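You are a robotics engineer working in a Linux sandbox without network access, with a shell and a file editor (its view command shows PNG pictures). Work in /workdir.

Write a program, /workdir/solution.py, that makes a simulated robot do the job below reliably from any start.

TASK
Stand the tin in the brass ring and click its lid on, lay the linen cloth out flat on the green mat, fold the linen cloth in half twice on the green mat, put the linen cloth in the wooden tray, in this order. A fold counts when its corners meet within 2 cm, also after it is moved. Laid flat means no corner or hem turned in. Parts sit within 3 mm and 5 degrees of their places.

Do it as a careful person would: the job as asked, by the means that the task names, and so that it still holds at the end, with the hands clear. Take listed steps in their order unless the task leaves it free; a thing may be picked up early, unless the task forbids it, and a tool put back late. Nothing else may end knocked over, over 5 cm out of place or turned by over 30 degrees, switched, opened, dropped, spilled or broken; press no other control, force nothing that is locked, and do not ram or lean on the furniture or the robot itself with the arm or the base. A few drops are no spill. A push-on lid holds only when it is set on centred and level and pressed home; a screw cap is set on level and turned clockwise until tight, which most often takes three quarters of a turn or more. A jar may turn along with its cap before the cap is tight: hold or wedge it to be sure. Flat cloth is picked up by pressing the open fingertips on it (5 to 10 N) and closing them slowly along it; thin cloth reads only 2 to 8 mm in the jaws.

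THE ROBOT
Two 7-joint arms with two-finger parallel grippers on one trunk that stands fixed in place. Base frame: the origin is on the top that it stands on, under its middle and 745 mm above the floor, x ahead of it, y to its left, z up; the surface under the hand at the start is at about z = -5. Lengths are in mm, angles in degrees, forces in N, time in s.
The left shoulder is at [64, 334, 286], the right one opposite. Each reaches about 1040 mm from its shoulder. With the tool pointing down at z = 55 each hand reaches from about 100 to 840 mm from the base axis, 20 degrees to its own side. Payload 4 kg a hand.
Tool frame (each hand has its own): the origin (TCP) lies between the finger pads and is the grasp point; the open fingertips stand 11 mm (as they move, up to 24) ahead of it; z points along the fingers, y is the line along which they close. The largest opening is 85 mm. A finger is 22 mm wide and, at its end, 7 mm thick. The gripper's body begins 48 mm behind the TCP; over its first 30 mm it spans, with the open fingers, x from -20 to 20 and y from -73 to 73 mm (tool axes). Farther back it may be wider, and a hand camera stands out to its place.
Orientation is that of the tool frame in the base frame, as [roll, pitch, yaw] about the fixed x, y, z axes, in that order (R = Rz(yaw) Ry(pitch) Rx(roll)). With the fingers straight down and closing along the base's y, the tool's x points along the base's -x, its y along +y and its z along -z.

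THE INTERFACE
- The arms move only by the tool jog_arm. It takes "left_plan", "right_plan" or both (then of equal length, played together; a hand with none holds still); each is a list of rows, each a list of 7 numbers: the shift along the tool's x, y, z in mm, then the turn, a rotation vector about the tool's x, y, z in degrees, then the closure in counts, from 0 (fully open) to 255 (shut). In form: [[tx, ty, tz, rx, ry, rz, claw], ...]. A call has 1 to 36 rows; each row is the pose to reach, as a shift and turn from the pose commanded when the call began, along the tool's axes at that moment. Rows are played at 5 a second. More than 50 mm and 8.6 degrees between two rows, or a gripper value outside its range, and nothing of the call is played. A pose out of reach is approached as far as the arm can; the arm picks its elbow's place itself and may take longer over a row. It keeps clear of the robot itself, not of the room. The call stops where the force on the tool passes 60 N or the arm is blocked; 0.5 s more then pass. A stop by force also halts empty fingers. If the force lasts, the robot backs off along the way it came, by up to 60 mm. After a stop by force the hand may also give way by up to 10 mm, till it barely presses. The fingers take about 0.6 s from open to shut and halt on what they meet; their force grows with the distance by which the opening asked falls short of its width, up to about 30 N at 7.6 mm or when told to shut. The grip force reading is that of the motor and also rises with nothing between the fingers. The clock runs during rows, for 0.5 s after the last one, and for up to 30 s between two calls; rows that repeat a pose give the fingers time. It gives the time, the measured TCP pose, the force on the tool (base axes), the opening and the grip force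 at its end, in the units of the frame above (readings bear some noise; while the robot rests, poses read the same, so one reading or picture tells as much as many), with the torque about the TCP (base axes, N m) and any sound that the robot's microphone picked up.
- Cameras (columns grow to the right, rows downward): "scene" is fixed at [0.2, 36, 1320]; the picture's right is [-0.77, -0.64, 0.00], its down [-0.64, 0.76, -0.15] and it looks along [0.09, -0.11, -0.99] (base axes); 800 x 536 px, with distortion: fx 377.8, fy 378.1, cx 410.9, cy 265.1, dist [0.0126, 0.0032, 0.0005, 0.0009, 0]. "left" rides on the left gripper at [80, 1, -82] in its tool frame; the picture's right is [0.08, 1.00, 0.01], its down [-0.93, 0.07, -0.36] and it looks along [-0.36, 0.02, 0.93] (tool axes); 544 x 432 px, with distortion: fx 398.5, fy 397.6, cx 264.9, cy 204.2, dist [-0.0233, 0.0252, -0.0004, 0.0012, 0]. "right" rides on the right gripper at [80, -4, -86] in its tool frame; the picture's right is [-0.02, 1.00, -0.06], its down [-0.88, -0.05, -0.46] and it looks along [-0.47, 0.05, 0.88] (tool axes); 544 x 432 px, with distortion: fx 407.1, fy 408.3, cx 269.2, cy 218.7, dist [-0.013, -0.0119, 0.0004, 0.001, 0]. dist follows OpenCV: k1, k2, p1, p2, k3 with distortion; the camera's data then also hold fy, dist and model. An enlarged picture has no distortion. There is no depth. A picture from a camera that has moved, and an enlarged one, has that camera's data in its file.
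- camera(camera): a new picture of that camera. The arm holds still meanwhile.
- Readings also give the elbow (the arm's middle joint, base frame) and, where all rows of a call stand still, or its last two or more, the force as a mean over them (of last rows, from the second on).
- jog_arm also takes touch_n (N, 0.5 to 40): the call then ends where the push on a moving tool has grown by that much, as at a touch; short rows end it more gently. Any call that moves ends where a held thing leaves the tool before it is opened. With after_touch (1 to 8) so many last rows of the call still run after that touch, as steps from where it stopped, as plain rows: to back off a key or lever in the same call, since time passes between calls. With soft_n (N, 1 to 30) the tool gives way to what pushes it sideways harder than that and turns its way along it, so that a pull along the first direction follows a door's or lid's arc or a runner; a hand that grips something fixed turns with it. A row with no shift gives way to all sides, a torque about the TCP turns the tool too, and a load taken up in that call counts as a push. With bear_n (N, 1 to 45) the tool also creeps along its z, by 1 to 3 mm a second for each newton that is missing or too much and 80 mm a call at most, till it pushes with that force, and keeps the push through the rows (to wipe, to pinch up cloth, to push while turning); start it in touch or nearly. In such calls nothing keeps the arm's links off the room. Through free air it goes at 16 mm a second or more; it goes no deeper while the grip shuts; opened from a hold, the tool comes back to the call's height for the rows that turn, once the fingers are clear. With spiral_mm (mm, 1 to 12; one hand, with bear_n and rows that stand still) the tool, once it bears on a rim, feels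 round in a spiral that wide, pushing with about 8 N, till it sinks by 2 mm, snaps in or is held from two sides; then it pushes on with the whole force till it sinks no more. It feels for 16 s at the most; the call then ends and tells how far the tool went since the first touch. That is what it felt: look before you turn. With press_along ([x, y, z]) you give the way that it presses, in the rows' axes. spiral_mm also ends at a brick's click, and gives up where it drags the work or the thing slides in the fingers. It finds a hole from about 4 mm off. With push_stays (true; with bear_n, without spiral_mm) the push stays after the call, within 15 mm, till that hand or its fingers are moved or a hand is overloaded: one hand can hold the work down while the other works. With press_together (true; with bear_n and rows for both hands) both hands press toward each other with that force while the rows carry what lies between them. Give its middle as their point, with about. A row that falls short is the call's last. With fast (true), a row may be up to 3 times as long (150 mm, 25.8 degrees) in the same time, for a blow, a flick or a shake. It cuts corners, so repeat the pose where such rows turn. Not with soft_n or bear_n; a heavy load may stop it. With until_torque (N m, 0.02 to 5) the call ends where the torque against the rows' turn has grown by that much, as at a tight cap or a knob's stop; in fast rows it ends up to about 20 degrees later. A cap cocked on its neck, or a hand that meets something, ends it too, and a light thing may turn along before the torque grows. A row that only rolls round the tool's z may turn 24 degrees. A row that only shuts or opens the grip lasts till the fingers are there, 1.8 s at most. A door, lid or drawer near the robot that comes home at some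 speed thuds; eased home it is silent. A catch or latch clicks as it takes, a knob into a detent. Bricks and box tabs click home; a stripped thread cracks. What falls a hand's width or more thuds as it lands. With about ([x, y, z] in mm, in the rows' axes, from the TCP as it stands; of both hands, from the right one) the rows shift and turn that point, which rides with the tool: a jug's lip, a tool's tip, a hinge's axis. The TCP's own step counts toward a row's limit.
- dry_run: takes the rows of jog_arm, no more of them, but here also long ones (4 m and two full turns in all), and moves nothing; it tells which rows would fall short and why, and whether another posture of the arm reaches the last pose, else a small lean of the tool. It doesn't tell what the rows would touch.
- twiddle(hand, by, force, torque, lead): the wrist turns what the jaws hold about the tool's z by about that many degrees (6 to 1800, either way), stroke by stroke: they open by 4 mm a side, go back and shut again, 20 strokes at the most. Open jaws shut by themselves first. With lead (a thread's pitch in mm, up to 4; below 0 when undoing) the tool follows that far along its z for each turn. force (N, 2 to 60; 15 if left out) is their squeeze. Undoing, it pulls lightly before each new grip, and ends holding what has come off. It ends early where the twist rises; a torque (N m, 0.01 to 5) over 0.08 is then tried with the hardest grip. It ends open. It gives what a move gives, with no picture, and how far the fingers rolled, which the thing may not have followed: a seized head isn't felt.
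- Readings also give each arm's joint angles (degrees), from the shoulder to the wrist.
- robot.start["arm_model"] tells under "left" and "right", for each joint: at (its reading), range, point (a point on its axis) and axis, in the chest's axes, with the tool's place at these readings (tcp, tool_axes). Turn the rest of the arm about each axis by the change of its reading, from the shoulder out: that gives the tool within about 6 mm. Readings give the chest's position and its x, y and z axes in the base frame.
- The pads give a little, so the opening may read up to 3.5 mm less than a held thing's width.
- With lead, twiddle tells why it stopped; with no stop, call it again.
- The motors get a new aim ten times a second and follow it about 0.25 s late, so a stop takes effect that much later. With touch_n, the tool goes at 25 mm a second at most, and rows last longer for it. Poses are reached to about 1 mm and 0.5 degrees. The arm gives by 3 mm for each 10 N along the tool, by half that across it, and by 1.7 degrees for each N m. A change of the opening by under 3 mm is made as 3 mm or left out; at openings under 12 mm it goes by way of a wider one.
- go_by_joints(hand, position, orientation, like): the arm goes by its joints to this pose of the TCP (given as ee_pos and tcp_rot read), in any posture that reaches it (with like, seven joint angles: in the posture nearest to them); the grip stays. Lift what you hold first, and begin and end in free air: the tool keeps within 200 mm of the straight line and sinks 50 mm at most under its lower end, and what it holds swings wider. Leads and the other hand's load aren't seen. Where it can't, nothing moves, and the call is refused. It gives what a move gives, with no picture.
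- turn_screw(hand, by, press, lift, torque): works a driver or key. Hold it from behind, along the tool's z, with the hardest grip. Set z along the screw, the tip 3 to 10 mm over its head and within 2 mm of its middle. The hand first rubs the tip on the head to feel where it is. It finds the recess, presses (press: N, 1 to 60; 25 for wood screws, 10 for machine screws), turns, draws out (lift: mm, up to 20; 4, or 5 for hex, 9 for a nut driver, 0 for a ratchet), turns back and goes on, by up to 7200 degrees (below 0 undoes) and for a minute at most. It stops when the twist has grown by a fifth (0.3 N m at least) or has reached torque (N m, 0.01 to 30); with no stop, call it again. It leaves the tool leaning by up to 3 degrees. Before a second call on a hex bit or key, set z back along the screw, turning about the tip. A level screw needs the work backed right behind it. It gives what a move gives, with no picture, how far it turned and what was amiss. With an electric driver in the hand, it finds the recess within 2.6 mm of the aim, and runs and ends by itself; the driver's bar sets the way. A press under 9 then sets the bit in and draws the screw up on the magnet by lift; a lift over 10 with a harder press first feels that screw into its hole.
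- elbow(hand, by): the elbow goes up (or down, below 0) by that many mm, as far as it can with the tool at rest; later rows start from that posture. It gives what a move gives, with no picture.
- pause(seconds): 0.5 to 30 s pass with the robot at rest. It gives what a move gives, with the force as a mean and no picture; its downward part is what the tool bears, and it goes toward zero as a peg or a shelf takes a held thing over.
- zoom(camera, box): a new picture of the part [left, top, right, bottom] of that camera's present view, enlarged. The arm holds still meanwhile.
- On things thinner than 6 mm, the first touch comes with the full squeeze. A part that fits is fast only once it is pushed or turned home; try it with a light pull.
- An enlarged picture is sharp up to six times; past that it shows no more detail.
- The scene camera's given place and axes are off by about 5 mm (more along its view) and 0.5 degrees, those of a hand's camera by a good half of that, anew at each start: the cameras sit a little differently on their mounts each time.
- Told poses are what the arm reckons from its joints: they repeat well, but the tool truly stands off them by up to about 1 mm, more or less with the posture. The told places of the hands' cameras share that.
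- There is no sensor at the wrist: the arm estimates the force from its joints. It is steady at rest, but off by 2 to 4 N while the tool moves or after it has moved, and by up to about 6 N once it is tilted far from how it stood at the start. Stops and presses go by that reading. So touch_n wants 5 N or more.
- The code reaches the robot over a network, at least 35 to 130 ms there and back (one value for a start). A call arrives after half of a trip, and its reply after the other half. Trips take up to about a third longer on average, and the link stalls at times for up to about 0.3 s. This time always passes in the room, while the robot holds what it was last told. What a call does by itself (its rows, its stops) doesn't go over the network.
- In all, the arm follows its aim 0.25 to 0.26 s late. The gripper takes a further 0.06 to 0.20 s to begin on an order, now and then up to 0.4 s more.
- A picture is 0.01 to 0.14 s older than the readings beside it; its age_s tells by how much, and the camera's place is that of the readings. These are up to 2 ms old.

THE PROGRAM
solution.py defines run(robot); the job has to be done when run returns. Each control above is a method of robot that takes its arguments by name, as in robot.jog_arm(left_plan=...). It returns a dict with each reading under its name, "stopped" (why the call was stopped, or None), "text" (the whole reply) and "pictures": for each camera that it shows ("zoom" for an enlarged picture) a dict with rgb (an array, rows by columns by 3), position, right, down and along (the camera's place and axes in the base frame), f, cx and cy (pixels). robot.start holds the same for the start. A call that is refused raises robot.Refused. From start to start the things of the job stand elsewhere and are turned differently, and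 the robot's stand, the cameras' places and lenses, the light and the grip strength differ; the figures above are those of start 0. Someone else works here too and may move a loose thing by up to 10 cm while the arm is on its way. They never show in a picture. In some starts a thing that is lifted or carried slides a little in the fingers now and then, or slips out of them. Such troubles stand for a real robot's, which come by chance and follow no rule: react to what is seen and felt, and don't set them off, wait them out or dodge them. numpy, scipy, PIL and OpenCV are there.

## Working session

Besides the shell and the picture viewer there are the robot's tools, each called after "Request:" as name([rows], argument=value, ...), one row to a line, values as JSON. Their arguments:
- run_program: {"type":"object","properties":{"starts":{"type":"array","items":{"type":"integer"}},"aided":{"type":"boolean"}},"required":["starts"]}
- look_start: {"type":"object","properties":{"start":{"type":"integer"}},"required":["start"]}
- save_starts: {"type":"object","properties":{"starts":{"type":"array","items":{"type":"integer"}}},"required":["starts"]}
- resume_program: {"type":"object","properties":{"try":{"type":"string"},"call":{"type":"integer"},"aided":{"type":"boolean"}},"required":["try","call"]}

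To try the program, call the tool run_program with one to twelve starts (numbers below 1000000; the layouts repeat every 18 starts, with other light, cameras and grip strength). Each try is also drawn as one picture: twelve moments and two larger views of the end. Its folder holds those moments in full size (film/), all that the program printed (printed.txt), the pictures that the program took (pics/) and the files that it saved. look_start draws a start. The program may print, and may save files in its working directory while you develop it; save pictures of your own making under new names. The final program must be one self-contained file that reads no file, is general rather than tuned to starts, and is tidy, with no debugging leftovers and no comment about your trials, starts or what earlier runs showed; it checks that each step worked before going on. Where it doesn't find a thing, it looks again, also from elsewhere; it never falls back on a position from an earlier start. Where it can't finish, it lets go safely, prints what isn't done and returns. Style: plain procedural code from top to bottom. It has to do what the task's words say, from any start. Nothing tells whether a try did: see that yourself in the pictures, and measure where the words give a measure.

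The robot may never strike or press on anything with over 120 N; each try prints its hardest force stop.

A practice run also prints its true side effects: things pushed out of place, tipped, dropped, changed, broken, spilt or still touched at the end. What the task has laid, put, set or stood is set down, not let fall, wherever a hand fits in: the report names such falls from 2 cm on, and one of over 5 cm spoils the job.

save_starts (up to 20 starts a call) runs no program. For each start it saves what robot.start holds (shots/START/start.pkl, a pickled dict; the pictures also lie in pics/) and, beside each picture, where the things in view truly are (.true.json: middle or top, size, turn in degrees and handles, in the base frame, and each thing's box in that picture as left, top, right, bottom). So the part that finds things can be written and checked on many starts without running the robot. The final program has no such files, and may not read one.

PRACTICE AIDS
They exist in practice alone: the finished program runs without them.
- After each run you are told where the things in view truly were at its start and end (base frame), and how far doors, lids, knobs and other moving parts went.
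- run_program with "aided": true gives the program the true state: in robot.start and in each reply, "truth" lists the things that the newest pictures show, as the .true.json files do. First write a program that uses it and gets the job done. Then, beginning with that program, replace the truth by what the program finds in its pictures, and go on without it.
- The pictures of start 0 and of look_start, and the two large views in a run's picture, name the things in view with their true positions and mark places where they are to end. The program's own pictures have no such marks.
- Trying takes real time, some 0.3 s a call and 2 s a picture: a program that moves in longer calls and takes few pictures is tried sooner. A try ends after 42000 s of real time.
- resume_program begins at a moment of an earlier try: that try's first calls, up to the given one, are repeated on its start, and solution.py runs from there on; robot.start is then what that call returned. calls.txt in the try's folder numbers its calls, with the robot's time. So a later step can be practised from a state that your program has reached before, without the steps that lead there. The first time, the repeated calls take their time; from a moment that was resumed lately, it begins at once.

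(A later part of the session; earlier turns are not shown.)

```bash
cd /workdir && cat src/a_core.py src/c_tin.py
```

```text
"""Stand the tin in the ring and click its lid on, spread the cloth, fold it twice and lay it in the tray.

A pose is an array [x, y, z, yaw, lean x, lean y, claw] in the base frame. The lean is the way and the
angle by which the fingers point off the vertical; the jaws close across the direction of the yaw.
On the table, `u` runs along the mat away from the tray and `v` across it toward its free front edge.
"""
from contextlib import suppress
from itertools import permutations, product

import cv2
import numpy as np
from scipy import ndimage
from scipy.optimize import least_squares
from scipy.spatial.transform import Rotation

HANDS = ('left', 'right')
FOOT = {'left': np.array([60., 330.]), 'right': np.array([60., -330.])}
SHOULDER_Z, UPPER_ARM, FOREARM, WRIST_TO_TCP = 286., 421., 314.5, 309.5

S = {}  # what is known at present about the robot and the table


class GiveUp(Exception):
    """A step could not be brought to its end."""


class Mishap(Exception):
    """The cloth slipped or came to lie badly, so that the work on it has to begin again."""


# ---------------------------------------------------------------- geometry

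def length(v):
    return float(np.linalg.norm(v))


def unit(v):
    return np.asarray(v, float) / (length(v) + 1e-12)


def heading(v):
    return float(np.degrees(np.arctan2(v[1], v[0])))


def way(angle):
    return np.stack([np.cos(np.radians(angle)), np.sin(np.radians(angle))], -1)


def wrap(angle, period=360.):
    return (angle + period / 2) % period - period / 2


def cross(a, b):
    return a[..., 0] * b[..., 1] - a[..., 1] * b[..., 0]


def lifted(xy, z):
    xy = np.asarray(xy, float)
    return np.concatenate([xy, np.full(xy.shape[:-1] + (1,), z)], -1)


def spot(along, out):
    """The point that lies `along` the mat and `out` beyond its front edge."""
    return S['u'] * along + S['v'] * (S['front'] + out)


def tool_axes(q):
    turn = Rotation.from_rotvec([q[5], -q[4], 0], degrees=True) * Rotation.from_euler('z', q[3], degrees=True)
    return turn.as_matrix() @ np.diag([-1., 1., -1.])


def yaw_and_lean(axes):
    z = axes[:, 2]
    lean = unit(z[:2]) * np.degrees(np.arctan2(length(z[:2]), -z[2]))
    upright = Rotation.from_rotvec([lean[1], -lean[0], 0], degrees=True).as_matrix().T @ axes
    return heading(-upright[:, 0]), lean


def claw(opening):
    return float(np.clip((85 - opening) * 3, 0, 255))


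def tip_ahead(opening):
    """How far the fingertips stand ahead of the TCP."""
    return float(np.interp(opening, [0, 20, 35, 50, 70, 85], [23.9, 23.7, 22.6, 20.6, 16.3, 11]))


def tip_pose(xy, height, yaw, opening, lean=(0, 0)):
    """The pose with the fingertips round xy and their lowest edge at this height over the mat."""
    q = np.array([0, 0, 0, yaw, *lean, claw(opening)], float)
    axes = tool_axes(q)
    z = S['z0'] + height + 11 * abs(axes[2, 0]) + (opening / 2 + 7) * abs(axes[2, 1])
    q[:3] = lifted(xy, z) - axes[:, 2] * tip_ahead(opening)
    return q


def tip_place(q):
    return (q[:3] + tool_axes(q)[:, 2] * tip_ahead(85 - q[6] / 3))[:2]


def wrist(q):
    return q[:3] - WRIST_TO_TCP * tool_axes(q)[:, 2]


def middle_yaw(hand, xy):
    """The yaw at which the last joint is in the middle of its range."""
    return heading(np.asarray(xy[:2]) - FOOT[hand]) + 180


def posture(hand, q):
    """The joint angles for a pose with the elbow straight up, or None if it is out of reach."""
    w = wrist(q) - lifted(FOOT[hand], SHOULDER_Z)
    a, b, d = UPPER_ARM, FOREARM, length(w)
    if not a - b < d < a + b:
        return None
    elbow = 180 - np.degrees(np.arccos((a * a + b * b - d * d) / (2 * a * b)))
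    shoulder = np.degrees(np.arctan2(length(w[:2]), w[2]) - np.arccos((a * a + d * d - b * b) / (2 * a * d)))
    forearm = Rotation.from_euler('ZY', [heading(w), shoulder + elbow], degrees=True)
    rest = forearm.inv() * Rotation.from_matrix(tool_axes(q) @ np.diag([-1, -1, 1]))
    j5, j6, j7 = rest.as_euler('ZYZ', degrees=True)
    side = -1 if hand == 'left' else 1
    return np.array([side * heading(w), shoulder, 0, elbow, -side * j5, j6, -side * j7])


def in_reach(hand, q):
    j = posture(hand, q)
    return (j is not None and j[1] > -20 and 18 < j[3] < 142 and 8 < j[5] < 113 and abs(j[4]) < 150
            and abs(j[6]) < 168 and abs(q[3] - middle_yaw(hand, wrist(q))) < 185)


def hold_pose(hand, xy, height, yaw, opening=0, lean=(0, 0)):
    """Like tip_pose, leaning toward the arm's foot or away from it as far as the reach asks."""
    outward = unit(xy - FOOT[hand])
    for slant in sorted(range(-25, 41), key=abs):
        q = tip_pose(xy, height, yaw, opening, lean + outward * slant)
        joints = posture(hand, q)
        if joints is not None and 24 < joints[3] < 140 and joints[5] < 111:
            break
    return q


def raised(hand, q, height=115):
    """A pose within reach that has the fingertips straight above those of q."""
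    return hold_pose(hand, tip_place(q), height, q[3], 85 - q[6] / 3, q[4:6])


# ---------------------------------------------------------------- moving the arms

def pose(hand):
    """The measured pose, with the yaw unwound by the last joint and the claw as last ordered."""
    reply = S['reply']
    place = np.array(reply[hand + '_ee_pos'], float)
    axes = Rotation.from_euler('xyz', reply[hand + '_tcp_rot'], degrees=True).as_matrix()
    yaw, lean = yaw_and_lean(axes)
    joints = reply[hand + '_joint angles']
    wound = (joints[6] + wrap(joints[4]) * np.cos(np.radians(joints[5]))) * (1 if hand == 'left' else -1)
    guess = middle_yaw(hand, place - WRIST_TO_TCP * axes[:, 2]) - wound
    return np.array([*place, guess + wrap(yaw - guess), *lean, S['claw'][hand]])


def opening(hand):
    return S['reply'][hand + '_width']


def changed(q, xy=None, height=None, rise=0, opening=None):
    """A copy of a pose, or of a hand's present pose, with some of its parts changed."""
    q = pose(q) if isinstance(q, str) else q.copy()
    if xy is not None:
        q[:2] = xy
    if height is not None:
        q[2] = S['z0'] + height
    if opening is not None:
        q[6] = claw(opening)
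    q[2] += rise
    return q


def play(paths, **options):
    """Play a list of poses for one hand or both, a pose a row. Returns why it stopped early, or None."""
    count = max(map(len, paths.values()))
    begin = {hand: changed(hand, rise=-S['pressed'][hand]) for hand in paths}
    for first in range(0, count, 36):
        plans = {}
        for hand, path in paths.items():
            part = [path[min(k, len(path) - 1)] for k in range(first, min(count, first + 36))]
            back = tool_axes(begin[hand]).T
            plans[hand + '_plan'] = [
                np.r_[back @ (q - begin[hand])[:3],
                      Rotation.from_matrix(back @ tool_axes(q)).as_rotvec(degrees=True),
                      np.clip(q[6], 0, 255)].tolist() for q in part]
            begin[hand] = part[-1]
            S['claw'][hand] = part[-1][6]
        S['reply'] = S['robot'].jog_arm(**plans, **options)
        log_reply()
        stopped = S['reply']['stopped']
        S['heard'] += str(S['reply'].get('heard', ''))
        for hand in paths:
            short = pose(hand)[2] - begin[hand][2]
            S['pressed'][hand] = short if .4 < short < 15 and not stopped and 'bear_n' not in options else 0
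        if stopped:
            return stopped
    return None


def in_step(targets, step, turn):
    """Rows through the way points, such that the hands pass their way points together."""
    now = {hand: changed(hand, rise=-S['pressed'][hand]) for hand in targets[0]}
    paths = {hand: [] for hand in now}
    for target in targets:
        shifts = {hand: target[hand] - now[hand] for hand in now}
        rows = max(max(length(d[:3]) / step, (abs(d[3]) + length(d[4:6])) / turn) for d in shifts.values())
        rows = int(rows) + 1
        for hand in now:
            paths[hand] += [now[hand] + shifts[hand] * (k + 1) / rows for k in range(rows)]
        now = target
    return paths


def move(hand, *points, step=35, **options):
    return play(in_step([{hand: q} for q in points], step, 7), **options)


def carry(targets, step=30):
    """Move through way points ({hand: pose} each) with rounded corners and gentle starts and stops."""
    paths = in_step(targets, step, 7)
    for hand, path in paths.items():
        padded = np.array([changed(hand, rise=-S['pressed'][hand])] * 4 + path + [path[-1]] * 4)
        paths[hand] = [padded[k:k + 5].mean(0) for k in range(len(padded) - 4)]
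    if play(paths):
        raise Mishap('a move with the cloth was stopped')


def rise(hand):
    for _ in range(2):
        if pose(hand)[2] < S['z0'] + 115:
            move(hand, raised(hand, pose(hand)))


def jump(hand, q):
    """Take an empty hand through free air to a pose, in the arm's standard posture."""
    joints = posture(hand, q)
    if joints is None:
        raise GiveUp('a pose is out of the %s arm\'s reach' % hand)
    if abs(joints[4]) > 100:
        joints[4:] = wrap(joints[4] + 180), -joints[5], wrap(joints[6] + 180)
    rise(hand)
    angles = Rotation.from_matrix(tool_axes(q)).as_euler('xyz', degrees=True)
    try:
        S['reply'] = S['robot'].go_by_joints(hand=hand, position=q[:3].tolist(), orientation=angles.tolist(),
                                             like=joints.tolist())
        log_reply()
    except S['robot'].Refused:
        log('   refused', hand, q.round(), sys.exc_info()[1])
        move(hand, q)
    if abs(S['claw'][hand] - q[6]) > 1:
        play({hand: [np.r_[pose(hand)[:6], q[6]]]})


def touch_down(hand, q, beyond=8, force=5):
    """Go down onto the pose, and a little beyond it, until something is felt."""
    return move(hand, changed(q, rise=-beyond), step=2, touch_n=force) is not None


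def park(hand):
    xy = np.array([450., 400.]) if hand == 'left' else FOOT[hand] + way(heading(-S['u']) + 25) * 470
    middle = middle_yaw(hand, xy)
    if length(pose(hand)[:2] - xy) > 30:
        jump(hand, np.array([*xy, 230, np.clip(pose(hand)[3], middle - 90, middle + 90), 0, 0, 0]))


# ---------------------------------------------------------------- getting to know the table

def survey_mat():
    """Find the mat with the scene camera and feel for its height."""
    park('left')
    for aside in (0, 25, -25):
        picture = S['robot'].camera(camera='scene')['pictures']['scene']
        found = find_mat(picture, .6) or find_mat(picture, .8) or find_mat(picture, .4)
        if found:
            break
        jump('right', np.array([*FOOT['right'] + way(aside) * 460, 300, 180 + aside, 0, 0, 0]))
    else:
        raise GiveUp('the green mat was not found')
    angle, points = found
    S['v'] = way(wrap(angle + 90, 180))
    S['u'] = way(heading(S['v']) + 90)
    S['back'], S['front'] = np.percentile(points @ S['v'], [.3, 99.7])
    S['end'], S['far end'] = np.percentile(points @ S['u'], [.3, 99.7])
    bare = spot(S['end'] + 300, -200)
    q = tip_pose(bare, 0, middle_yaw('right', bare), 0)
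    jump('right', changed(q, height=150))
    move('right', changed(q, rise=40), changed(q, rise=22), step=25)
    if not touch_down('right', q, beyond=25):
        raise GiveUp('the mat was not felt')
    S['z0'] = pose('right')[2] - tip_ahead(0)
    log('mat', heading(S['u']), S['front'], S['end'], S['z0'])


def search(name, guesses):
    """Look for a round thing at the places given, and then all over the table's reachable part."""
    elsewhere = [spot(S['end'] + along, out) for along in (-50, 250, -250) for out in (-130, -380)]
    for xy in list(guesses) + elsewhere:
        found = find_round(name, look_at(xy, 420))
        if found is not None:
            return found[0]
    raise GiveUp('the %s was not found' % name)


def locate(name, guess):
    """The middle and the radius of a round thing, measured from close above it."""
    for _ in range(4):
        found = find_round(name, look_at(guess, 230))
        if found is not None and length(found[0] - guess) < 15:
            log('  at', name, *found); log_truth('wax tin', 'tin lid')
            return found
        guess = search(name, [guess]) if found is None else found[0]
    raise GiveUp('the %s could not be made out' % name)


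def calibrate_camera():
    """Find how the right hand's camera sits on its bracket from views of the ring and the lid from several sides."""
    for _ in range(3):
        ring = search('ring', [])
        sights = []
        for height, turn, aside in ((520, 0, 80), (230, 0, 60), (230, -90, 0), (230, -180, 60), (420, -180, 80)):
            shot = look_at(ring + S['u'] * aside, height, turn)
            sights += [(shot, k, found[0]) for k, name in enumerate(('ring', 'lid'))
                       if (found := find_round(name, shot)) is not None]
        z = S['z0'] + ROUND['ring'][0]
        start = [np.median([xy for _, k, xy in sights if k == n] or [ring], axis=0) for n in (0, 1)]
        sights = [(shot, k, xy) for shot, k, xy in sights if length(xy - start[k]) < 25]

        def misfit(x):
            places = x[6:].reshape(2, 3)
            off = [(project(with_mount_error(shot, x[:6]), places[k]) - project(shot, lifted(xy, z)))
                   * (shot['position'][2] - z) / shot['f'] / .5 for shot, k, xy in sights]
            return np.concatenate([*off, x[:3] / 3, x[3:6] / .3, (places[:, 2] - z) / 2])

        fit = least_squares(misfit, np.r_[np.zeros(6), lifted(start, z).ravel()], loss='soft_l1')
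        fit = least_squares(misfit, fit.x, loss='cauchy', f_scale=2)
        log('calibration', len(sights), fit.x[:6].round(2).tolist(), fit.x[6:], fit.fun[:-8] / 2)
        if len(sights) >= 5 and np.percentile(np.abs(fit.fun), 90) < 4:
            S['mount error'] = fit.x[:6]
            break
    S['ring'] = ring


def survey_tray(mark):
    """Measure the tray and its large bay, going by the round thing that marks the ring's place."""
    for height, turn in ((420, 0), (460, -30), (380, -90), (420, 30), (500, 0)):
        shot = look_at(S['ring'] + S['u'] * 105, height, turn)
        ring = find_round(mark, shot)
        tray = None if ring is None else find_tray(shot, ring[0])
        if tray is not None:
            middle, angle, size = tray
            small_bay = 2 * (size[0] / 2 - way(angle) @ (middle - ring[0])) - TRAY_WALL
            S['ring'], S['tray'] = ring[0], tray
            S['bay'] = middle + way(angle) * small_bay / 2, angle, size - [small_bay, 0] - 2 * TRAY_WALL
            log('bay', *S['bay'], truth('wooden tray', 'top'))
            return
        S['ring'] = search(mark, [S['ring']])
    raise GiveUp('the tray was not found')


def survey_edges():
    """Measure the mat's front edge and its end with the hand camera."""
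    tray_end = (corners_of(*S['tray']) @ S['u']).max()
    edge, end = spot(tray_end + 200, 0), spot(S['end'], -450)
    edge, S['v'] = find_mat_edge(look_at(edge - S['v'] * 120, 480), edge, S['v'])
    S['u'] = way(heading(S['v']) + 90)
    end = find_mat_edge(look_at(end + S['v'] * 90, 480), end, -S['u'])[0]
    S['front'], S['end'] = edge @ S['v'], end @ S['u']
    log('mat', heading(S['u']), S['front'], S['end'], S['z0'])


def feel_table_edge():
    """Feel with the left hand how far the table reaches beyond the mat."""
    q = hold_pose('left', spot(S['work'], 62), -12, heading(S['u']) + 90)
    jump('left', changed(q, height=135))
    move('left', q)
    felt = move('left', changed(q, q[:2] - S['v'] * 70), step=2, touch_n=5)
    edge = tip_place(pose('left')) @ S['v'] - 11
    move('left', q, changed(q, height=135))
    if not felt:
        raise GiveUp('the table\'s edge was not felt')
    log('NOTE edge %.0f' % (edge - S['front']))
    if edge < S['front'] + 5:
        S['front'] = edge - 11
    S['table edge'] = edge - S['front']


# ---------------------------------------------------------------- the tin and its lid

def tray_walls():
    """Points along the tray's walls and its divider."""
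    points = []
    for box in (corners_of(*S['tray']), corners_of(*S['bay'])):
        points += [np.linspace(a, b, 60) for a, b in zip(box, np.roll(box, 1, 0))]
    return np.concatenate(points)


def plan_transfer(xy, radius, obstacles):
    """Poses to take a round thing and to hold it level over the ring, with room for the fingers at both."""
    gap = 2 * radius + 16
    options = []
    for tilt in range(-24, 25, 2):
        for end_yaw in S['tray'][1] + 180 * np.arange(-2, 3):
            ends = [tip_pose(S['ring'], height, end_yaw, 2 * radius, way(end_yaw) * tilt) for height in (15, 130)]
            if not all(in_reach('right', q) and posture('right', q)[3] > 28 for q in ends):
                continue
            for turn in range(-90, 91, 10):
                yaw = end_yaw + turn
                if not all(in_reach('right', tip_pose(xy, height, yaw, gap, way(yaw) * tilt)) for height in (0, 130)):
                    continue
                off = np.abs((obstacles - xy) @ way(np.array([yaw, yaw + 90])).T) - [11, gap / 2 + 12]
                room = off.max(1).min()
                options.append((abs(tilt) + abs(turn) / 10 + 3 * max(6 - room, 0) + abs(end_yaw - 180) / 60,
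                                yaw, end_yaw, tilt))
    if not options:
        raise GiveUp('the ring is out of reach')
    return (gap, *min(options)[1:])


def press(force, **options):
    q = pose('right')
    play({'right': [q] * 8}, bear_n=force, press_along=(tool_axes(q).T @ [0, 0, -1]).tolist(), **options)


def pick_round(name, xy, radius, plan, grip_height, floor):
    """Grip a round thing so high above its foot; where `floor` is None, feel for what it stands on."""
    gap, yaw, _, tilt = plan
    down = tip_pose(xy, floor or 0, yaw, gap, way(yaw) * tilt)
    jump('right', changed(down, rise=115, opening=85))
    move('right', changed(down, rise=55, opening=85))
    still = find_round(name, snap())
    if still is None or length(still[0] - xy) > 7:
        log('moved', still)
        return False
    if move('right', changed(down, rise=42), changed(down, rise=13), step=5, touch_n=12):
        return False
    if floor is None:
        touch_down('right', down)
        floor = pose('right')[2] - down[2]
    grip = tip_pose(xy, floor + grip_height, yaw, 2 * radius, way(yaw) * tilt)
    play({'right': [changed(grip, opening=w) for w in (gap, gap, 2 * radius + 6, 2 * radius, 2 * radius - 12)]})
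    log_hand('gripped %.1f' % floor, 'right')
    return abs(opening('right') - 2 * radius) < 7


def seat_round(radius, plan, grip_height, seat):
    """Carry the held thing to the ring and set it down there. True if it went down to its seat."""
    _, _, yaw, tilt = plan
    home = changed(tip_pose(S['ring'], seat + grip_height, yaw, 2 * radius, way(yaw) * tilt), opening=2 * radius - 12)
    over = changed(home, rise=max(TRAY_RIM + 8 - seat, 16))
    up = changed('right', rise=over[2] - pose('right')[2])
    if move('right', up, up, over, over, changed(home, rise=16), step=20):
        return False
    touch_down('right', home)
    log_hand('touched %.1f' % (pose('right')[2] - home[2]), 'right')
    if pose('right')[2] - home[2] > 4 and abs(opening('right') - 2 * radius) < 7:
        press(8, spiral_mm=7)
        log_hand('seated %.1f' % (pose('right')[2] - home[2]), 'right')
        S['ring'] = S['ring'] + (pose('right') - home)[:2]
    return pose('right')[2] - home[2] < 4 and abs(opening('right') - 2 * radius) < 7


def take_to_ring(name, xy, radius, obstacles, grip_height, seat):
    """Take a round thing to its seat in the ring. One that is there already is lifted and seated anew."""
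    plan = plan_transfer(xy, radius, obstacles)
    log('take', name, *plan)
    floor = seat if length(xy - S['ring']) < 20 else None
    seated = pick_round(name, xy, radius, plan, grip_height, floor) and seat_round(radius, plan, grip_height, seat)
    if S['claw']['right'] > claw(plan[0]) + 1:
        play({'right': [changed('right', opening=w) for w in (2 * radius + 4, plan[0], plan[0])]})
    return seated


def stand_tin_in_ring():
    xy, radius = locate('tin', search('tin', [S['tray'][0]]))
    for attempt in range(8):
        if length(xy - S['ring']) > 60:
            if attempt:
                survey_tray('ring')
            S['ring'] = locate('ring', S['ring'])[0]
        lid = search('lid', [S['tray'][0]])
        obstacles = np.vstack([tray_walls(), lid + way(np.arange(0, 360, 10)) * (radius + 2)])
        seated = take_to_ring('tin', xy, radius, obstacles, 15, TRAY_FLOOR)
        xy = locate('tin', S['ring'] if seated else xy)[0]
        if seated and length(xy - S['ring']) < 7:
            return
    raise GiveUp('the tin would not go into the ring')


def locate_lid(guess):
    """The lid as (name, middle, radius); the name tells whether it lies on the tin."""
    xy = search('lid', [guess])
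    name = 'lid on the tin' if length(xy - S['ring']) < 20 else 'lid'
    return (name, *locate(name, xy))


def press_lid_home(xy, radius, seat):
    """Press on the lid's middle with the shut fingertips, harder and harder. True once it clicks."""
    _, _, yaw, tilt = plan_transfer(xy, radius, tray_walls())
    top = tip_pose(xy, seat + 11, yaw, 0, way(yaw) * tilt)
    jump('right', changed(top, rise=80))
    move('right', changed(top, rise=18))
    touch_down('right', top)
    for force in (15, 30, 45):
        press(force)
        log_hand('pressed %.1f' % (pose('right')[2] - top[2]), 'right')
        if 'snap' in S['heard']:
            return True
    return False


def click_lid_on():
    S['heard'] = ''
    name, xy, radius = locate_lid(S['tray'][0])
    seat = TRAY_FLOOR + .79 * radius
    for attempt in range(8):
        if attempt and length(xy - S['ring']) > 60 and length(locate('tin', S['ring'])[0] - S['ring']) > 7:
            survey_tray('tin')
        seated = take_to_ring(name, xy, radius, tray_walls(), 1.5, seat)
        name, xy, _ = locate_lid(S['ring'])
        if seated and name == 'lid on the tin' and press_lid_home(xy, radius, seat):
            return
    raise GiveUp('the lid would not click on')
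```

```bash
cd /workdir && cat src/f_fold.py src/y_run.py src/z_dev.py
```

```text
# ---------------------------------------------------------------- folding the cloth and putting it away

OVERHANG = 22  # how far an end of the cloth is put over the table's edge, to be taken there by its faces
INSET = 21  # how far from the corners of that end the hands take it
FOUR_LAYERS = 2.2  # the jaws read more than this on the cloth folded twice


def finger_pose(xy, height, yaw, opening, tilt, splay):
    """The pose with the front fingertip at xy. Tilt points the fingers to the rear, splay points them to the tray."""
    q = np.array([0, 0, 0, yaw, 0, 0, claw(opening)], float)
    pads = Rotation.from_euler('ZX', [yaw, tilt], degrees=True)
    axes = (pads * Rotation.from_euler('Y', splay, degrees=True)).as_matrix() @ np.diag([-1., 1., -1.])
    turned, q[4:6] = yaw_and_lean(axes)
    q[3] += wrap(turned - yaw)
    q[:3] = (lifted(xy, S['z0'] + height) + pads.apply([0, opening / 2, 11 * np.sin(np.radians(splay))])
             - axes[:, 2] * tip_ahead(opening))
    return q


def near_enough(hand, *poses):
    return all((joints := posture(hand, q)) is not None and joints[3] > 19 and joints[5] < 111 for q in poses)


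def play_rows(rows):
    if play({hand: [row[hand] for row in rows] for hand in HANDS}):
        raise Mishap('a move with the cloth was stopped')


def ends_of(corners):
    """The rear and the front corners, the left one first in each pair."""
    order = corners[np.argsort(corners @ S['v'])]
    return [two[np.argsort(-two @ S['u'])] for two in (order[:2], order[2:])]


def folded_ends(cloth, square):
    """The ends of the folded cloth. Layers that do not cover each other show in the size of its outline."""
    if cloth is None:
        raise Mishap('the folded cloth was not found')
    corners, wavy, blunt = four_sides(cloth)
    rear, front = ends_of(corners)
    sizes = side_lengths(corners) if square else np.array([length(left - right) for left, right in (rear, front)])
    excess = sizes - S['side'] / 2
    log('NOTE', 'excess', excess.round(), 'wavy %.0f blunt %.0f' % (wavy, blunt.max()), 'gap', log_gap(square))
    if excess.min() < -11 or excess.max() > 13 or wavy > 10 or blunt.max() > 10:
        raise Mishap('the folded cloth\'s corners do not meet')
    return rear, front


def overhanging_end(cloth):
    """The ends of the folded cloth on the mat, and how far it reaches beyond the table where each hand will take it."""
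    rear, front = folded_ends(cloth, square=False)
    places = [spot(corner @ S['u'] - SIDE[hand] * INSET, S['table edge'] + OVERHANG) for hand, corner in zip(HANDS, front)]
    overhangs = np.array([OVERHANG + hem_beyond(cloth['picture'], xy, S['v'], 22) for xy in places])
    log('overhangs', dict(zip(HANDS, overhangs)))
    return rear, front, np.where(front @ S['v'] > S['front'] - 9, overhangs, 0)


def scoop_poses(hand, along, overhang, tilt, splay):
    """The poses by which the front finger gets under an overhanging end, those that shut the jaws, and where they do."""
    def at(out, height, opening=wide_open(tilt)):
        return finger_pose(spot(along, S['table edge'] + out), height, heading(S['u']), opening, tilt, splay)

    cos, sin = way(tilt)
    deep = min(wide_open(tilt) * sin - 7, 32)
    if tilt < 38:  # the rear finger is on the cloth and has to stand still, so the front one comes in as the jaws close
        travel = min((13 + deep * sin / cos) * cos ** 2, overhang + 6)
        closed = travel / cos
    else:
        travel, closed = overhang + 6, 0
    under, gap = overhang + 10 - travel, wide_open(tilt) - closed
    pin = np.interp(tilt, [15, 30, 55], [overhang - 30, overhang - 26, 4])
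    level = np.interp(tilt, [30, 55], [4 + 11 * abs(way(splay)[1]), 0])
    pinning = max(under - pin, 0) / cos
    around = ([at(overhang + 12 - 60 * cos, 110), at(overhang + 11, 25)]
              + [at(under + travel * (1 - t), t * closed * sin - deep, gap + closed * (1 - t)) for t in np.linspace(0, 1, 5)]
              + [at(under, level - pinning * sin, gap)])
    shutting = [at(pin + min(w, pinning) * cos, level - min(w, pinning) * sin, w)
                for w in (*np.linspace(gap, 29, 6), 25, 21, 17, 13, 0, 0)]
    return around, shutting, pin


def wide_open(tilt):
    return 85 if tilt < 45 else 70


def edge_tilt(hand, along, overhang, splay):
    """The flattest tilt with which the hand can work at the table's edge."""
    for tilt in range(60, 7, -1):
        around, shutting, _ = scoop_poses(hand, along, overhang, tilt, splay)
        if near_enough(hand, *around, *shutting):
            break
    return tilt


def take_at_edge(front, overhangs, splays):
    """Take all layers of the overhanging end near its two corners.

    Returns for each hand where it holds the cloth, its tilt, and the length of the flap that reaches into its jaws.
    """
    places = {hand: corner @ S['u'] - SIDE[hand] * INSET for hand, corner in zip(HANDS, front)}
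    overhangs = dict(zip(HANDS, overhangs))
    tilts = {hand: edge_tilt(hand, places[hand], overhangs[hand], splays[hand]) for hand in HANDS}
    plans = {hand: scoop_poses(hand, places[hand], overhangs[hand], tilts[hand], splays[hand]) for hand in HANDS}
    around, shutting = ([dict(zip(HANDS, both)) for both in zip(plans['left'][k], plans['right'][k])] for k in (0, 1))
    log('tilts', tilts, splays)
    jump('right', around[0]['right'])
    jump('left', changed(around[0]['left'], around[0]['left'][:2] + S['u'] * 30))
    if play(in_step(around, 15, 7)):
        raise Mishap('the way round the table\'s edge was blocked')
    log_hand('under'); log_peek('right'); log_peek('left')
    play_rows(shutting)
    log_hand('taken'); log_peek('right'); log_peek('left')
    check_held()
    return ({hand: spot(places[hand], S['table edge'] + plans[hand][2]) for hand in HANDS}, tilts,
            {hand: overhangs[hand] - plans[hand][2] for hand in HANDS})


def toward_right_foot(along):
    """How much (-1 to 1) the right hand's work at the table's edge should give way along the mat for its reach."""
    off = FOOT['right'] - spot(along, 0)
    return np.clip(off @ S['u'] / 120, -1, 1) * np.interp(-off @ S['v'], [560, 615], [0, 1])


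def fold_once(corners):
    """Lift the cloth by the middles of two opposite hems and lay it across the mat, one end over the table's edge."""
    middles = (corners + np.roll(corners, -1, 0)) / 2
    left, right = middles[np.argmax(middles @ S['u']) - np.array([0, 2])]
    axis, span = heading(left - right), length(left - right) - 26
    middle = (left + right) / 2 + way(axis + 90) * 2.3  # the half that comes to lie underneath loses a little in the fold
    axis, across, turns = heading(S['u']) + wrap(axis - heading(S['u'])), heading(S['u']) - 90, (0, 180)
    goals = {hand: q for hand, turn in zip(HANDS, turns)
             for q in pinch_poses(hand, middle + SIDE[hand] * way(axis) * span / 2, axis) if abs(q[3] - axis - turn) < 1}
    if len(goals) < 2:
        raise Mishap('the middles of the hems are out of reach')
    pinch(goals)
    half = S['side'] / 2
    rest = spot(S['work'] - 84 + 55 * toward_right_foot(S['work'] - 35), S['table edge'] + OVERHANG - half + 1)
    air = rest + S['u'] * 215 + S['v'] * 25

    def at(xy, angle, height):
        return pair(xy, angle, span - 2, height, turns)

    carry([at(middle, axis, 30), at(middle, axis, half + 15)], 25)
    check_held()
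    carry([at(middle + (air - middle) * t, axis + (across - axis) * t, half + 15) for t in np.linspace(0, 1, 9)], 25)
    carry([at(rest + (air - rest) * t, across, height) for t, height in ((.86, half - 25), (.23, 25), (.12, 8), (0, 6))], 18)
    check_held()
    log_hand('laid')
    let_go(across)
    log('FOLD1')
    return overhanging_end(look_at_cloth(rest + S['u'] * 65 + S['v'] * 15, 500))


def fold_again(rear, front, overhangs):
    """Take both layers of the overhanging end by its corners and lay it on the other end."""
    half, square, give = S['side'] / 2, heading(S['u']), min(toward_right_foot(front[1] @ S['u']), 0)
    splays = {'left': 14 - 16 * give, 'right': 10 * give}
    if np.abs(overhangs - OVERHANG).max() > 10:
        raise Mishap('the end of the cloth does not lie at the table\'s edge')
    held, tilts, flaps = take_at_edge(front, overhangs, splays)
    turn = wrap(heading(front.mean(0) - rear.mean(0)) + 90 - square)
    leftward, forward = way(square + turn), way(square + turn - 90)
    hems = {hand: corner - leftward * SIDE[hand] * INSET for hand, corner in zip(HANDS, rear)}
    goal = {hand: hems[hand] + leftward * 3 + forward * (flaps[hand] + 12) for hand in HANDS}

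    def one(hand, t, height, opening, last_tilt):
        return finger_pose(held[hand] + (goal[hand] - held[hand]) * t, height, square + turn * t, opening,
                           np.interp(t, [0, .6], [tilts[hand], last_tilt]), splays[hand])

    last = {hand: next((tilt for tilt in range(0, 24, 2) if usable(hand, one(hand, 1, 9, 34, tilt))), 24) for hand in HANDS}

    def at(t, height, opening=0):
        return {hand: one(hand, t, height, opening, last[hand]) for hand in HANDS}

    carry([at(.03, 30), at(.2, .55 * half), at(.42, .8 * half), at(.6, .8 * half), at(.92, 45)], 16)
    log_tag('over')
    shots = {hand: snap(hand) for hand in HANDS}
    shifts = {hand: hem_beyond(shots[hand], hems[hand], -forward, 24) for hand in HANDS}
    aside = hem_beyond(shots['right'], rear[1] + forward * (20 - shifts['right']), -leftward, 20)
    for hand, shift in shifts.items():  # what the other end has come forward by was drawn into the jaws, and so counts twice
        goal[hand] = goal[hand] - leftward * aside - forward * (shift + min(shift + 4, 0))
    log('NOTE shift', *shifts.values(), aside); log_cloth(None)
    carry([at(.97, 30), at(1, 20), at(1, 9)], 16)
    log_hand('over'); log_peek('right'); log_peek('left')
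    check_held()
    play({hand: [at(1, 9, w)[hand] for w in (13, 20, 27, 34, 34)] for hand in HANDS})
    lift_off()
    log('FOLD2', last)
    return folded_ends(look_at_cloth(rear.mean(0) + S['v'] * half / 2, 380), square=True)


def push(path):
    """Push with the left hand's open jaws as a fence on the mat, along a path of (xy, heading)."""
    def fence(xy, angle, back=0, height=0):
        return hold_pose('left', xy - way(angle) * (7 + back), height, angle, 85)

    park('right')
    set_down({'left': fence(*path[0], 21)})
    level = pose('left')[2] - fence(*path[0], 21)[2] - 2
    if move('left', fence(*path[0], 21, level), *(fence(*point, 0, level) for point in path), step=9):
        raise Mishap('the folded cloth could not be pushed')
    log_hand('pushed %.1f' % level, 'left'); log_peek('left')
    move('left', fence(*path[-1], 0, level + 5), fence(*path[-1], 14, level + 7), fence(*path[-1], 16, 50), step=15)


def push_to_edge(rear, front):
    """Push the folded cloth by its closed side through a quarter turn, until its open side overhangs the table.

    Returns the corners at the mat's edge and how far the cloth overhangs at each.
    """
    middle, width = (rear + front).mean(0) / 2, np.mean([length(left - right) for left, right in (rear, front)])
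    first, last = heading(S['u']) + wrap(heading(front[1] - rear[1]) + 90 - heading(S['u'])), heading(S['u']) - 90
    pivot, line = middle + way(first - 90) * 105, S['table edge'] + OVERHANG + 1 - width
    path = [(pivot + way(angle + 90) * 125 - way(angle) * width / 2, angle) for angle in np.linspace(first, last, 25)]
    for _ in range(3):
        goal = spot(path[-1][0] @ S['u'], line)
        push(path + [(goal, last)])
        rear, front, overhangs = overhanging_end(look_at_cloth(goal + S['v'] * 75 - S['u'] * 15, 380))
        if overhangs.max() > OVERHANG + 14:
            break
        if overhangs.min() > OVERHANG - 5:
            return front, overhangs
        line = rear.mean(0) @ S['v'] - S['front'] + OVERHANG + 4 - overhangs.mean()
        path = [(spot((rear + front).mean(0) / 2 @ S['u'], (rear @ S['v']).min() - S['front']), last)]
    raise Mishap('the folded cloth does not lie at the table\'s edge')


def put_in_tray(front, overhangs):
    """Take the folded cloth by its open side, all four corners in one hand, and draw it in over the tray's rear rim."""
    half, square = S['side'] / 2, heading(S['u'])
    bay, angle, size = S['bay']
    angle = square + wrap(angle - square)
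    ahead, rim = way(angle - 90), -size[1] / 2 - TRAY_WALL
    lines = {hand: bay + way(angle) * SIDE[hand] * (length(front[0] - front[1]) / 2 - INSET) for hand in HANDS}
    splays, last = {'right': min(16 * toward_right_foot(front[1] @ S['u']), 0)}, {'left': 25, 'right': 0}
    for hand in ('right', 'left'):
        splays.setdefault(hand, abs(splays['right']) + 14)
        while splays[hand] < 60 and not near_enough(hand, *(
                finger_pose(lines[hand] + ahead * out, height, angle, 0, last[hand], splays[hand])
                for out, height in ((rim - 25, half + 35), (half / 2 + 5, 45)))):
            splays[hand] += 1
    held, tilts, flaps = take_at_edge(front, overhangs, splays)
    if opening('left') < FOUR_LAYERS:
        raise Mishap('not all corners came into the jaws')

    def lifting(t, height):
        return {hand: finger_pose(held[hand] - (S['v'] * 70 + S['u'] * 90 * t) * t, height - flaps[hand], square, 0,
                                  tilts[hand] * (1 - t) + last[hand] * t, splays[hand]) for hand in HANDS}

    def laying(out, height, bent=0, opening=0):
        return {hand: finger_pose(lines[hand] + ahead * (out + opening - bent * flaps[hand]), height - (1 - bent) * flaps[hand],
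                                  angle, opening, last[hand], splays[hand]) for hand in HANDS}

    carry([lifting(.15, 55), lifting(.55, half - 10), lifting(1, half + 35)], 18)
    check_held()
    log_hand('hung'); log_peek('scene')
    carry([laying(rim - 22, half + 40)], 20)
    carry([laying(rim - 22, half + 12), laying(rim + 15, half), laying(half / 2 - 30, 45, 1), laying(half / 2, 25, 1),
           laying(half / 2, TRAY_FLOOR + 6, 1)], 16)
    log_hand('in tray'); log_peek('left')
    check_held()
    play({hand: [laying(half / 2, TRAY_FLOOR + up, 1, w)[hand] for up, w in ((6, 13), (6, 22), (6, 22), (12, 22), (40, 22))]
          for hand in HANDS})
    play(in_step([{hand: changed(hand, pose(hand)[:2] + S['u'] * 45 - S['v'] * 30, rise=90) for hand in HANDS}], 25, 7))
    park('left')
    log('TRAY'); log_tag('bay')
    cloth = find_cloth_in_bay(look_at(bay, 360))
    log_cloth(cloth)
    folded_ends(cloth, square=True)
    if cloth['hidden'].mean() > .2:
        raise Mishap('the cloth lies on the tray\'s rim')


def fold_flat(corners):
    front, overhangs = push_to_edge(*fold_again(*fold_once(corners)))
    survey_tray('lid on the tin')
    put_in_tray(front, overhangs)


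def fold_and_put_away():
    for _ in range(8):
        try:
            return fold_flat(lay_flat())
        except Mishap as mishap:
            log('MISHAP', mishap)
            put_down()
    raise GiveUp('the cloth could not be folded and put away neatly')


# ---------------------------------------------------------------- the whole job

def wake_up(robot):
    S.update({'robot': robot, 'reply': robot.start, 'z0': 0., 'mount error': np.zeros(6), 'heard': '',
              'claw': {hand: claw(robot.start[hand + '_width']) for hand in HANDS},
              'pressed': {hand: 0 for hand in HANDS},
              'dice': np.random.default_rng(0), 'fetches': 0, 'crumpled': []})
    q = pose('right')
    S['mount'] = reframed(robot.start['pictures']['right'], -tool_axes(q).T @ q[:3], tool_axes(q).T)


def survey():
    survey_mat()
    calibrate_camera()
    survey_tray('ring')
    survey_edges()


def deal_with_cloth():
    survey_tray('lid on the tin')
    S['work'] = max((corners_of(*S['tray']) @ S['u']).max() + 195, FOOT['right'] @ S['u'] - 50)
    log('WORK', S['work'])
    feel_table_edge()
    fold_and_put_away()


def let_go_safely():
    """Set down what is still held and take both hands up."""
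    if 'work' in S:
        put_down()
    for hand in HANDS:
        if claw(opening(hand) - 5) < S['claw'][hand]:
            touch_down(hand, changed(hand, height=15))
            play({hand: [changed(hand, opening=opening(hand) + 16)] * 2})
        rise(hand)


def run(robot):
    robot = Counted(robot)  # dev
    wake_up(robot)
    steps = [(survey, 'finding the mat, the tray and the ring'),
             (stand_tin_in_ring, 'standing the tin in the ring'),
             (click_lid_on, 'clicking the lid on'),
             (deal_with_cloth, 'laying the cloth flat, folding it twice and putting it in the tray')]
    try:
        while steps:
            steps[0][0]()
            steps.pop(0)
    except (GiveUp, robot.Refused) as reason:
        log('GiveUp:', reason)
        print('Stopped: %s. Not done: %s.' % (reason, '; '.join(name for _, name in steps)))
        with suppress(GiveUp, robot.Refused):
            let_go_safely()


import sys, pickle, time, os
_log = open('log.txt', 'a') if not os.environ.get('OFFLINE') else sys.stdout
_t0 = time.time(); LIMIT = 4000
def log(*a):
    if not os.environ.get('QUIET'): print(*[np.round(x, 1).tolist() if isinstance(x, np.ndarray) else round(float(x), 2) if isinstance(x, (float, np.floating)) else x for x in a], file=_log, flush=True)
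def log_reply():
    r = S['reply']
    extra = {k: v for k, v in r.items() if not k.startswith(('left_', 'right_', 'chest')) and k not in ('text', 'clock', 'truth', 'pictures') and v and 'joints allow' not in k and not k.startswith('stopped in')}
    if extra and not (len(extra) == 1 and 'as much as was asked' in str(extra)): log('   !', r['clock'], str(extra)[:260])
def log_hand(tag, *hands):
    r = S['reply']
    for h in hands or HANDS:
        log(tag, h[0], 't', r['clock'], 'rt %.0f' % (time.time() - _t0), 'call', S['robot'].calls, pose(h), 'F', r[h + '_ft_force'], 'w', r[h + '_width'], r[h + '_grip_force'], 'J', np.round(r[h + '_joint angles']).astype(int).tolist())
def log_shot(shot, reply):
    S['n'] = S.get('n', 0) + 1
    S['truth'] = reply.get('truth', [])
    state = {k: v for k, v in S.items() if k not in ('robot', 'mount', 'reply')}
    state['mount'] = {k: v for k, v in S['mount'].items() if k != 'rgb'}; state['reply'] = {k: v for k, v in S['reply'].items() if k != 'pictures'}
    pickle.dump(dict(pic=shot, tag=S.get('tag', ''), S=state, call=S['robot'].calls, last=dict(truth=S['truth'])), open('snap%02d.pkl' % S['n'], 'wb'))
    log('  snap', S['n'], S.get('tag', ''), 'call', S['robot'].calls, 't', S['reply']['clock'])
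def log_tag(t): S['tag'] = t
def truth(name, key='centre'):
    for t in S.get('truth', []):
        if t['name'] == name and key in t: return t
def log_truth(*names):
    for n in names:
        t = truth(n)
        if t: log('    TRUE', n, {k: v for k, v in t.items() if k not in ('name', 'box', 'corners')})
class Counted:
    def __init__(self, robot): self.robot = robot; self.calls = 0; self.start = robot.start; self.Refused = robot.Refused
    def __getattr__(self, name):
        def call(**kw):
            self.calls += 1
            if time.time() - _t0 > LIMIT: raise RuntimeError('dev time limit')
            return getattr(self.robot, name)(**kw)
        return call
def resume(robot, path):
    S.update(pickle.load(open(path, 'rb'))['S']); S['robot'] = Counted(robot); S['n'] = 0
    r = S['reply'] = robot.start if 'left_width' in robot.start else S['robot'].pause(seconds=.5)
    S['claw'] = {h: (255 if r[h + '_width'] < 10 else claw(r[h + '_width'] - 12) if r[h + '_grip_force'] > 10 else claw(round(r[h + '_width']))) for h in HANDS}
    S['pressed'] = {h: 0 for h in HANDS}
def uv(p): return [round(float(np.dot(p[:2], S['u']) - S['work'])), round(float(np.dot(p[:2], S['v']) - S['front']))] + [round(z - S['z0']) for z in p[2:]]
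def log_cloth(cloth):
    t = truth('linen cloth')
    if t: log('CLOTH', t['lies_open'], 'top', round(t['top_z'] - S['z0']), [uv(p) for p in t['own_corners']])
    if t and cloth is not None and t['lies_open'] > .85:
        P = np.array(t['own_corners']); P = np.array([P[np.argmin(np.linalg.norm(P[:, :2] - k, axis=1))] for k in four_sides(cloth)[0]])
        log('   true', side_lengths(P[:, :2]).round(), 'skew %.0f' % skew_of(P[:, :2]), 'z', (P[:, 2] - S['z0']).round())
    if cloth is not None:
        c, wavy, blunt = four_sides(cloth)
        log('   seen', side_lengths(tips_of(cloth, c)).round(), 'skew %.0f %.0f' % (skew_of(c), skew_of(tips_of(cloth, c))), 'wavy %.1f blunt %.1f' % (wavy, blunt.max()), 'hidden', cloth['hidden'].sum(), [uv(p) for p in c])
def log_peek(cam):
    if cam == "scene": return log_zoom(tip_place(pose("left")), 200, 150)
    S['truth'] = S['robot'].camera(camera=cam).get('truth', []); log_cloth(None)
def fake_state(robot, st):
    import json
    T = sum([json.load(open(f'/workdir/shots/{st}/pics/000_{c}.true.json'))['things'] for c in ('scene', 'left', 'right')], [])
    class R: start = pickle.load(open(f'/workdir/shots/{st}/start.pkl', 'rb'))
    wake_up(R); S['robot'] = Counted(robot); r = S['reply'] = S['robot'].pause(seconds=.5)
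    S['claw'] = {h: claw(round(r[h + '_width'])) for h in HANDS}
    m = [t for t in T if t['name'] == 'green mat'][0]; t = T[0]; b = [t for t in T if t['name'] == 'wooden tray' and 'top' in t][0]
    u, v = way(m['yaw']), way(m['yaw'] - 90); c = np.array(m['top'][:2])
    S.update({'u': u, 'v': v, 'front': c @ v + 340, 'back': c @ v - 340, 'end': c @ u - 480, 'far end': c @ u + 480, 'z0': m['top'][2], 'tray': (np.array(t['centre'][:2]), t['yaw'], np.array(t['size'][:2])), 'bay': (np.array(b['top'][:2]), b['yaw'], np.array(b['size']))})
    S['work'] = max((corners_of(*S['tray']) @ S['u']).max() + 195, FOOT['right'] @ S['u'] - 50)
def log_zoom(c, rad=230, z=0):
    if 'scene' not in S: S['scene'] = {k: v for k, v in S['robot'].camera(camera='scene')['pictures']['scene'].items() if k != 'rgb'}
    px = project(S['scene'], circle(c, rad, z)); lo = np.maximum(px.min(0), 0); hi = np.minimum(px.max(0), [800, 536])
    S['truth'] = S['robot'].zoom(camera='scene', box=[int(lo[0]), int(lo[1]), int(hi[0]), int(hi[1])]).get('truth', []); log_cloth(None)
def log_gap(square):
    t = truth('linen cloth')
    if not t: return None
    P = np.array(t['own_corners']); D = np.linalg.norm(P[:, None] - P, axis=-1)
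    return round(D.max()) if square or t['lies_open'] < .35 else round(np.sort(D, 1)[:, 1].max())
```

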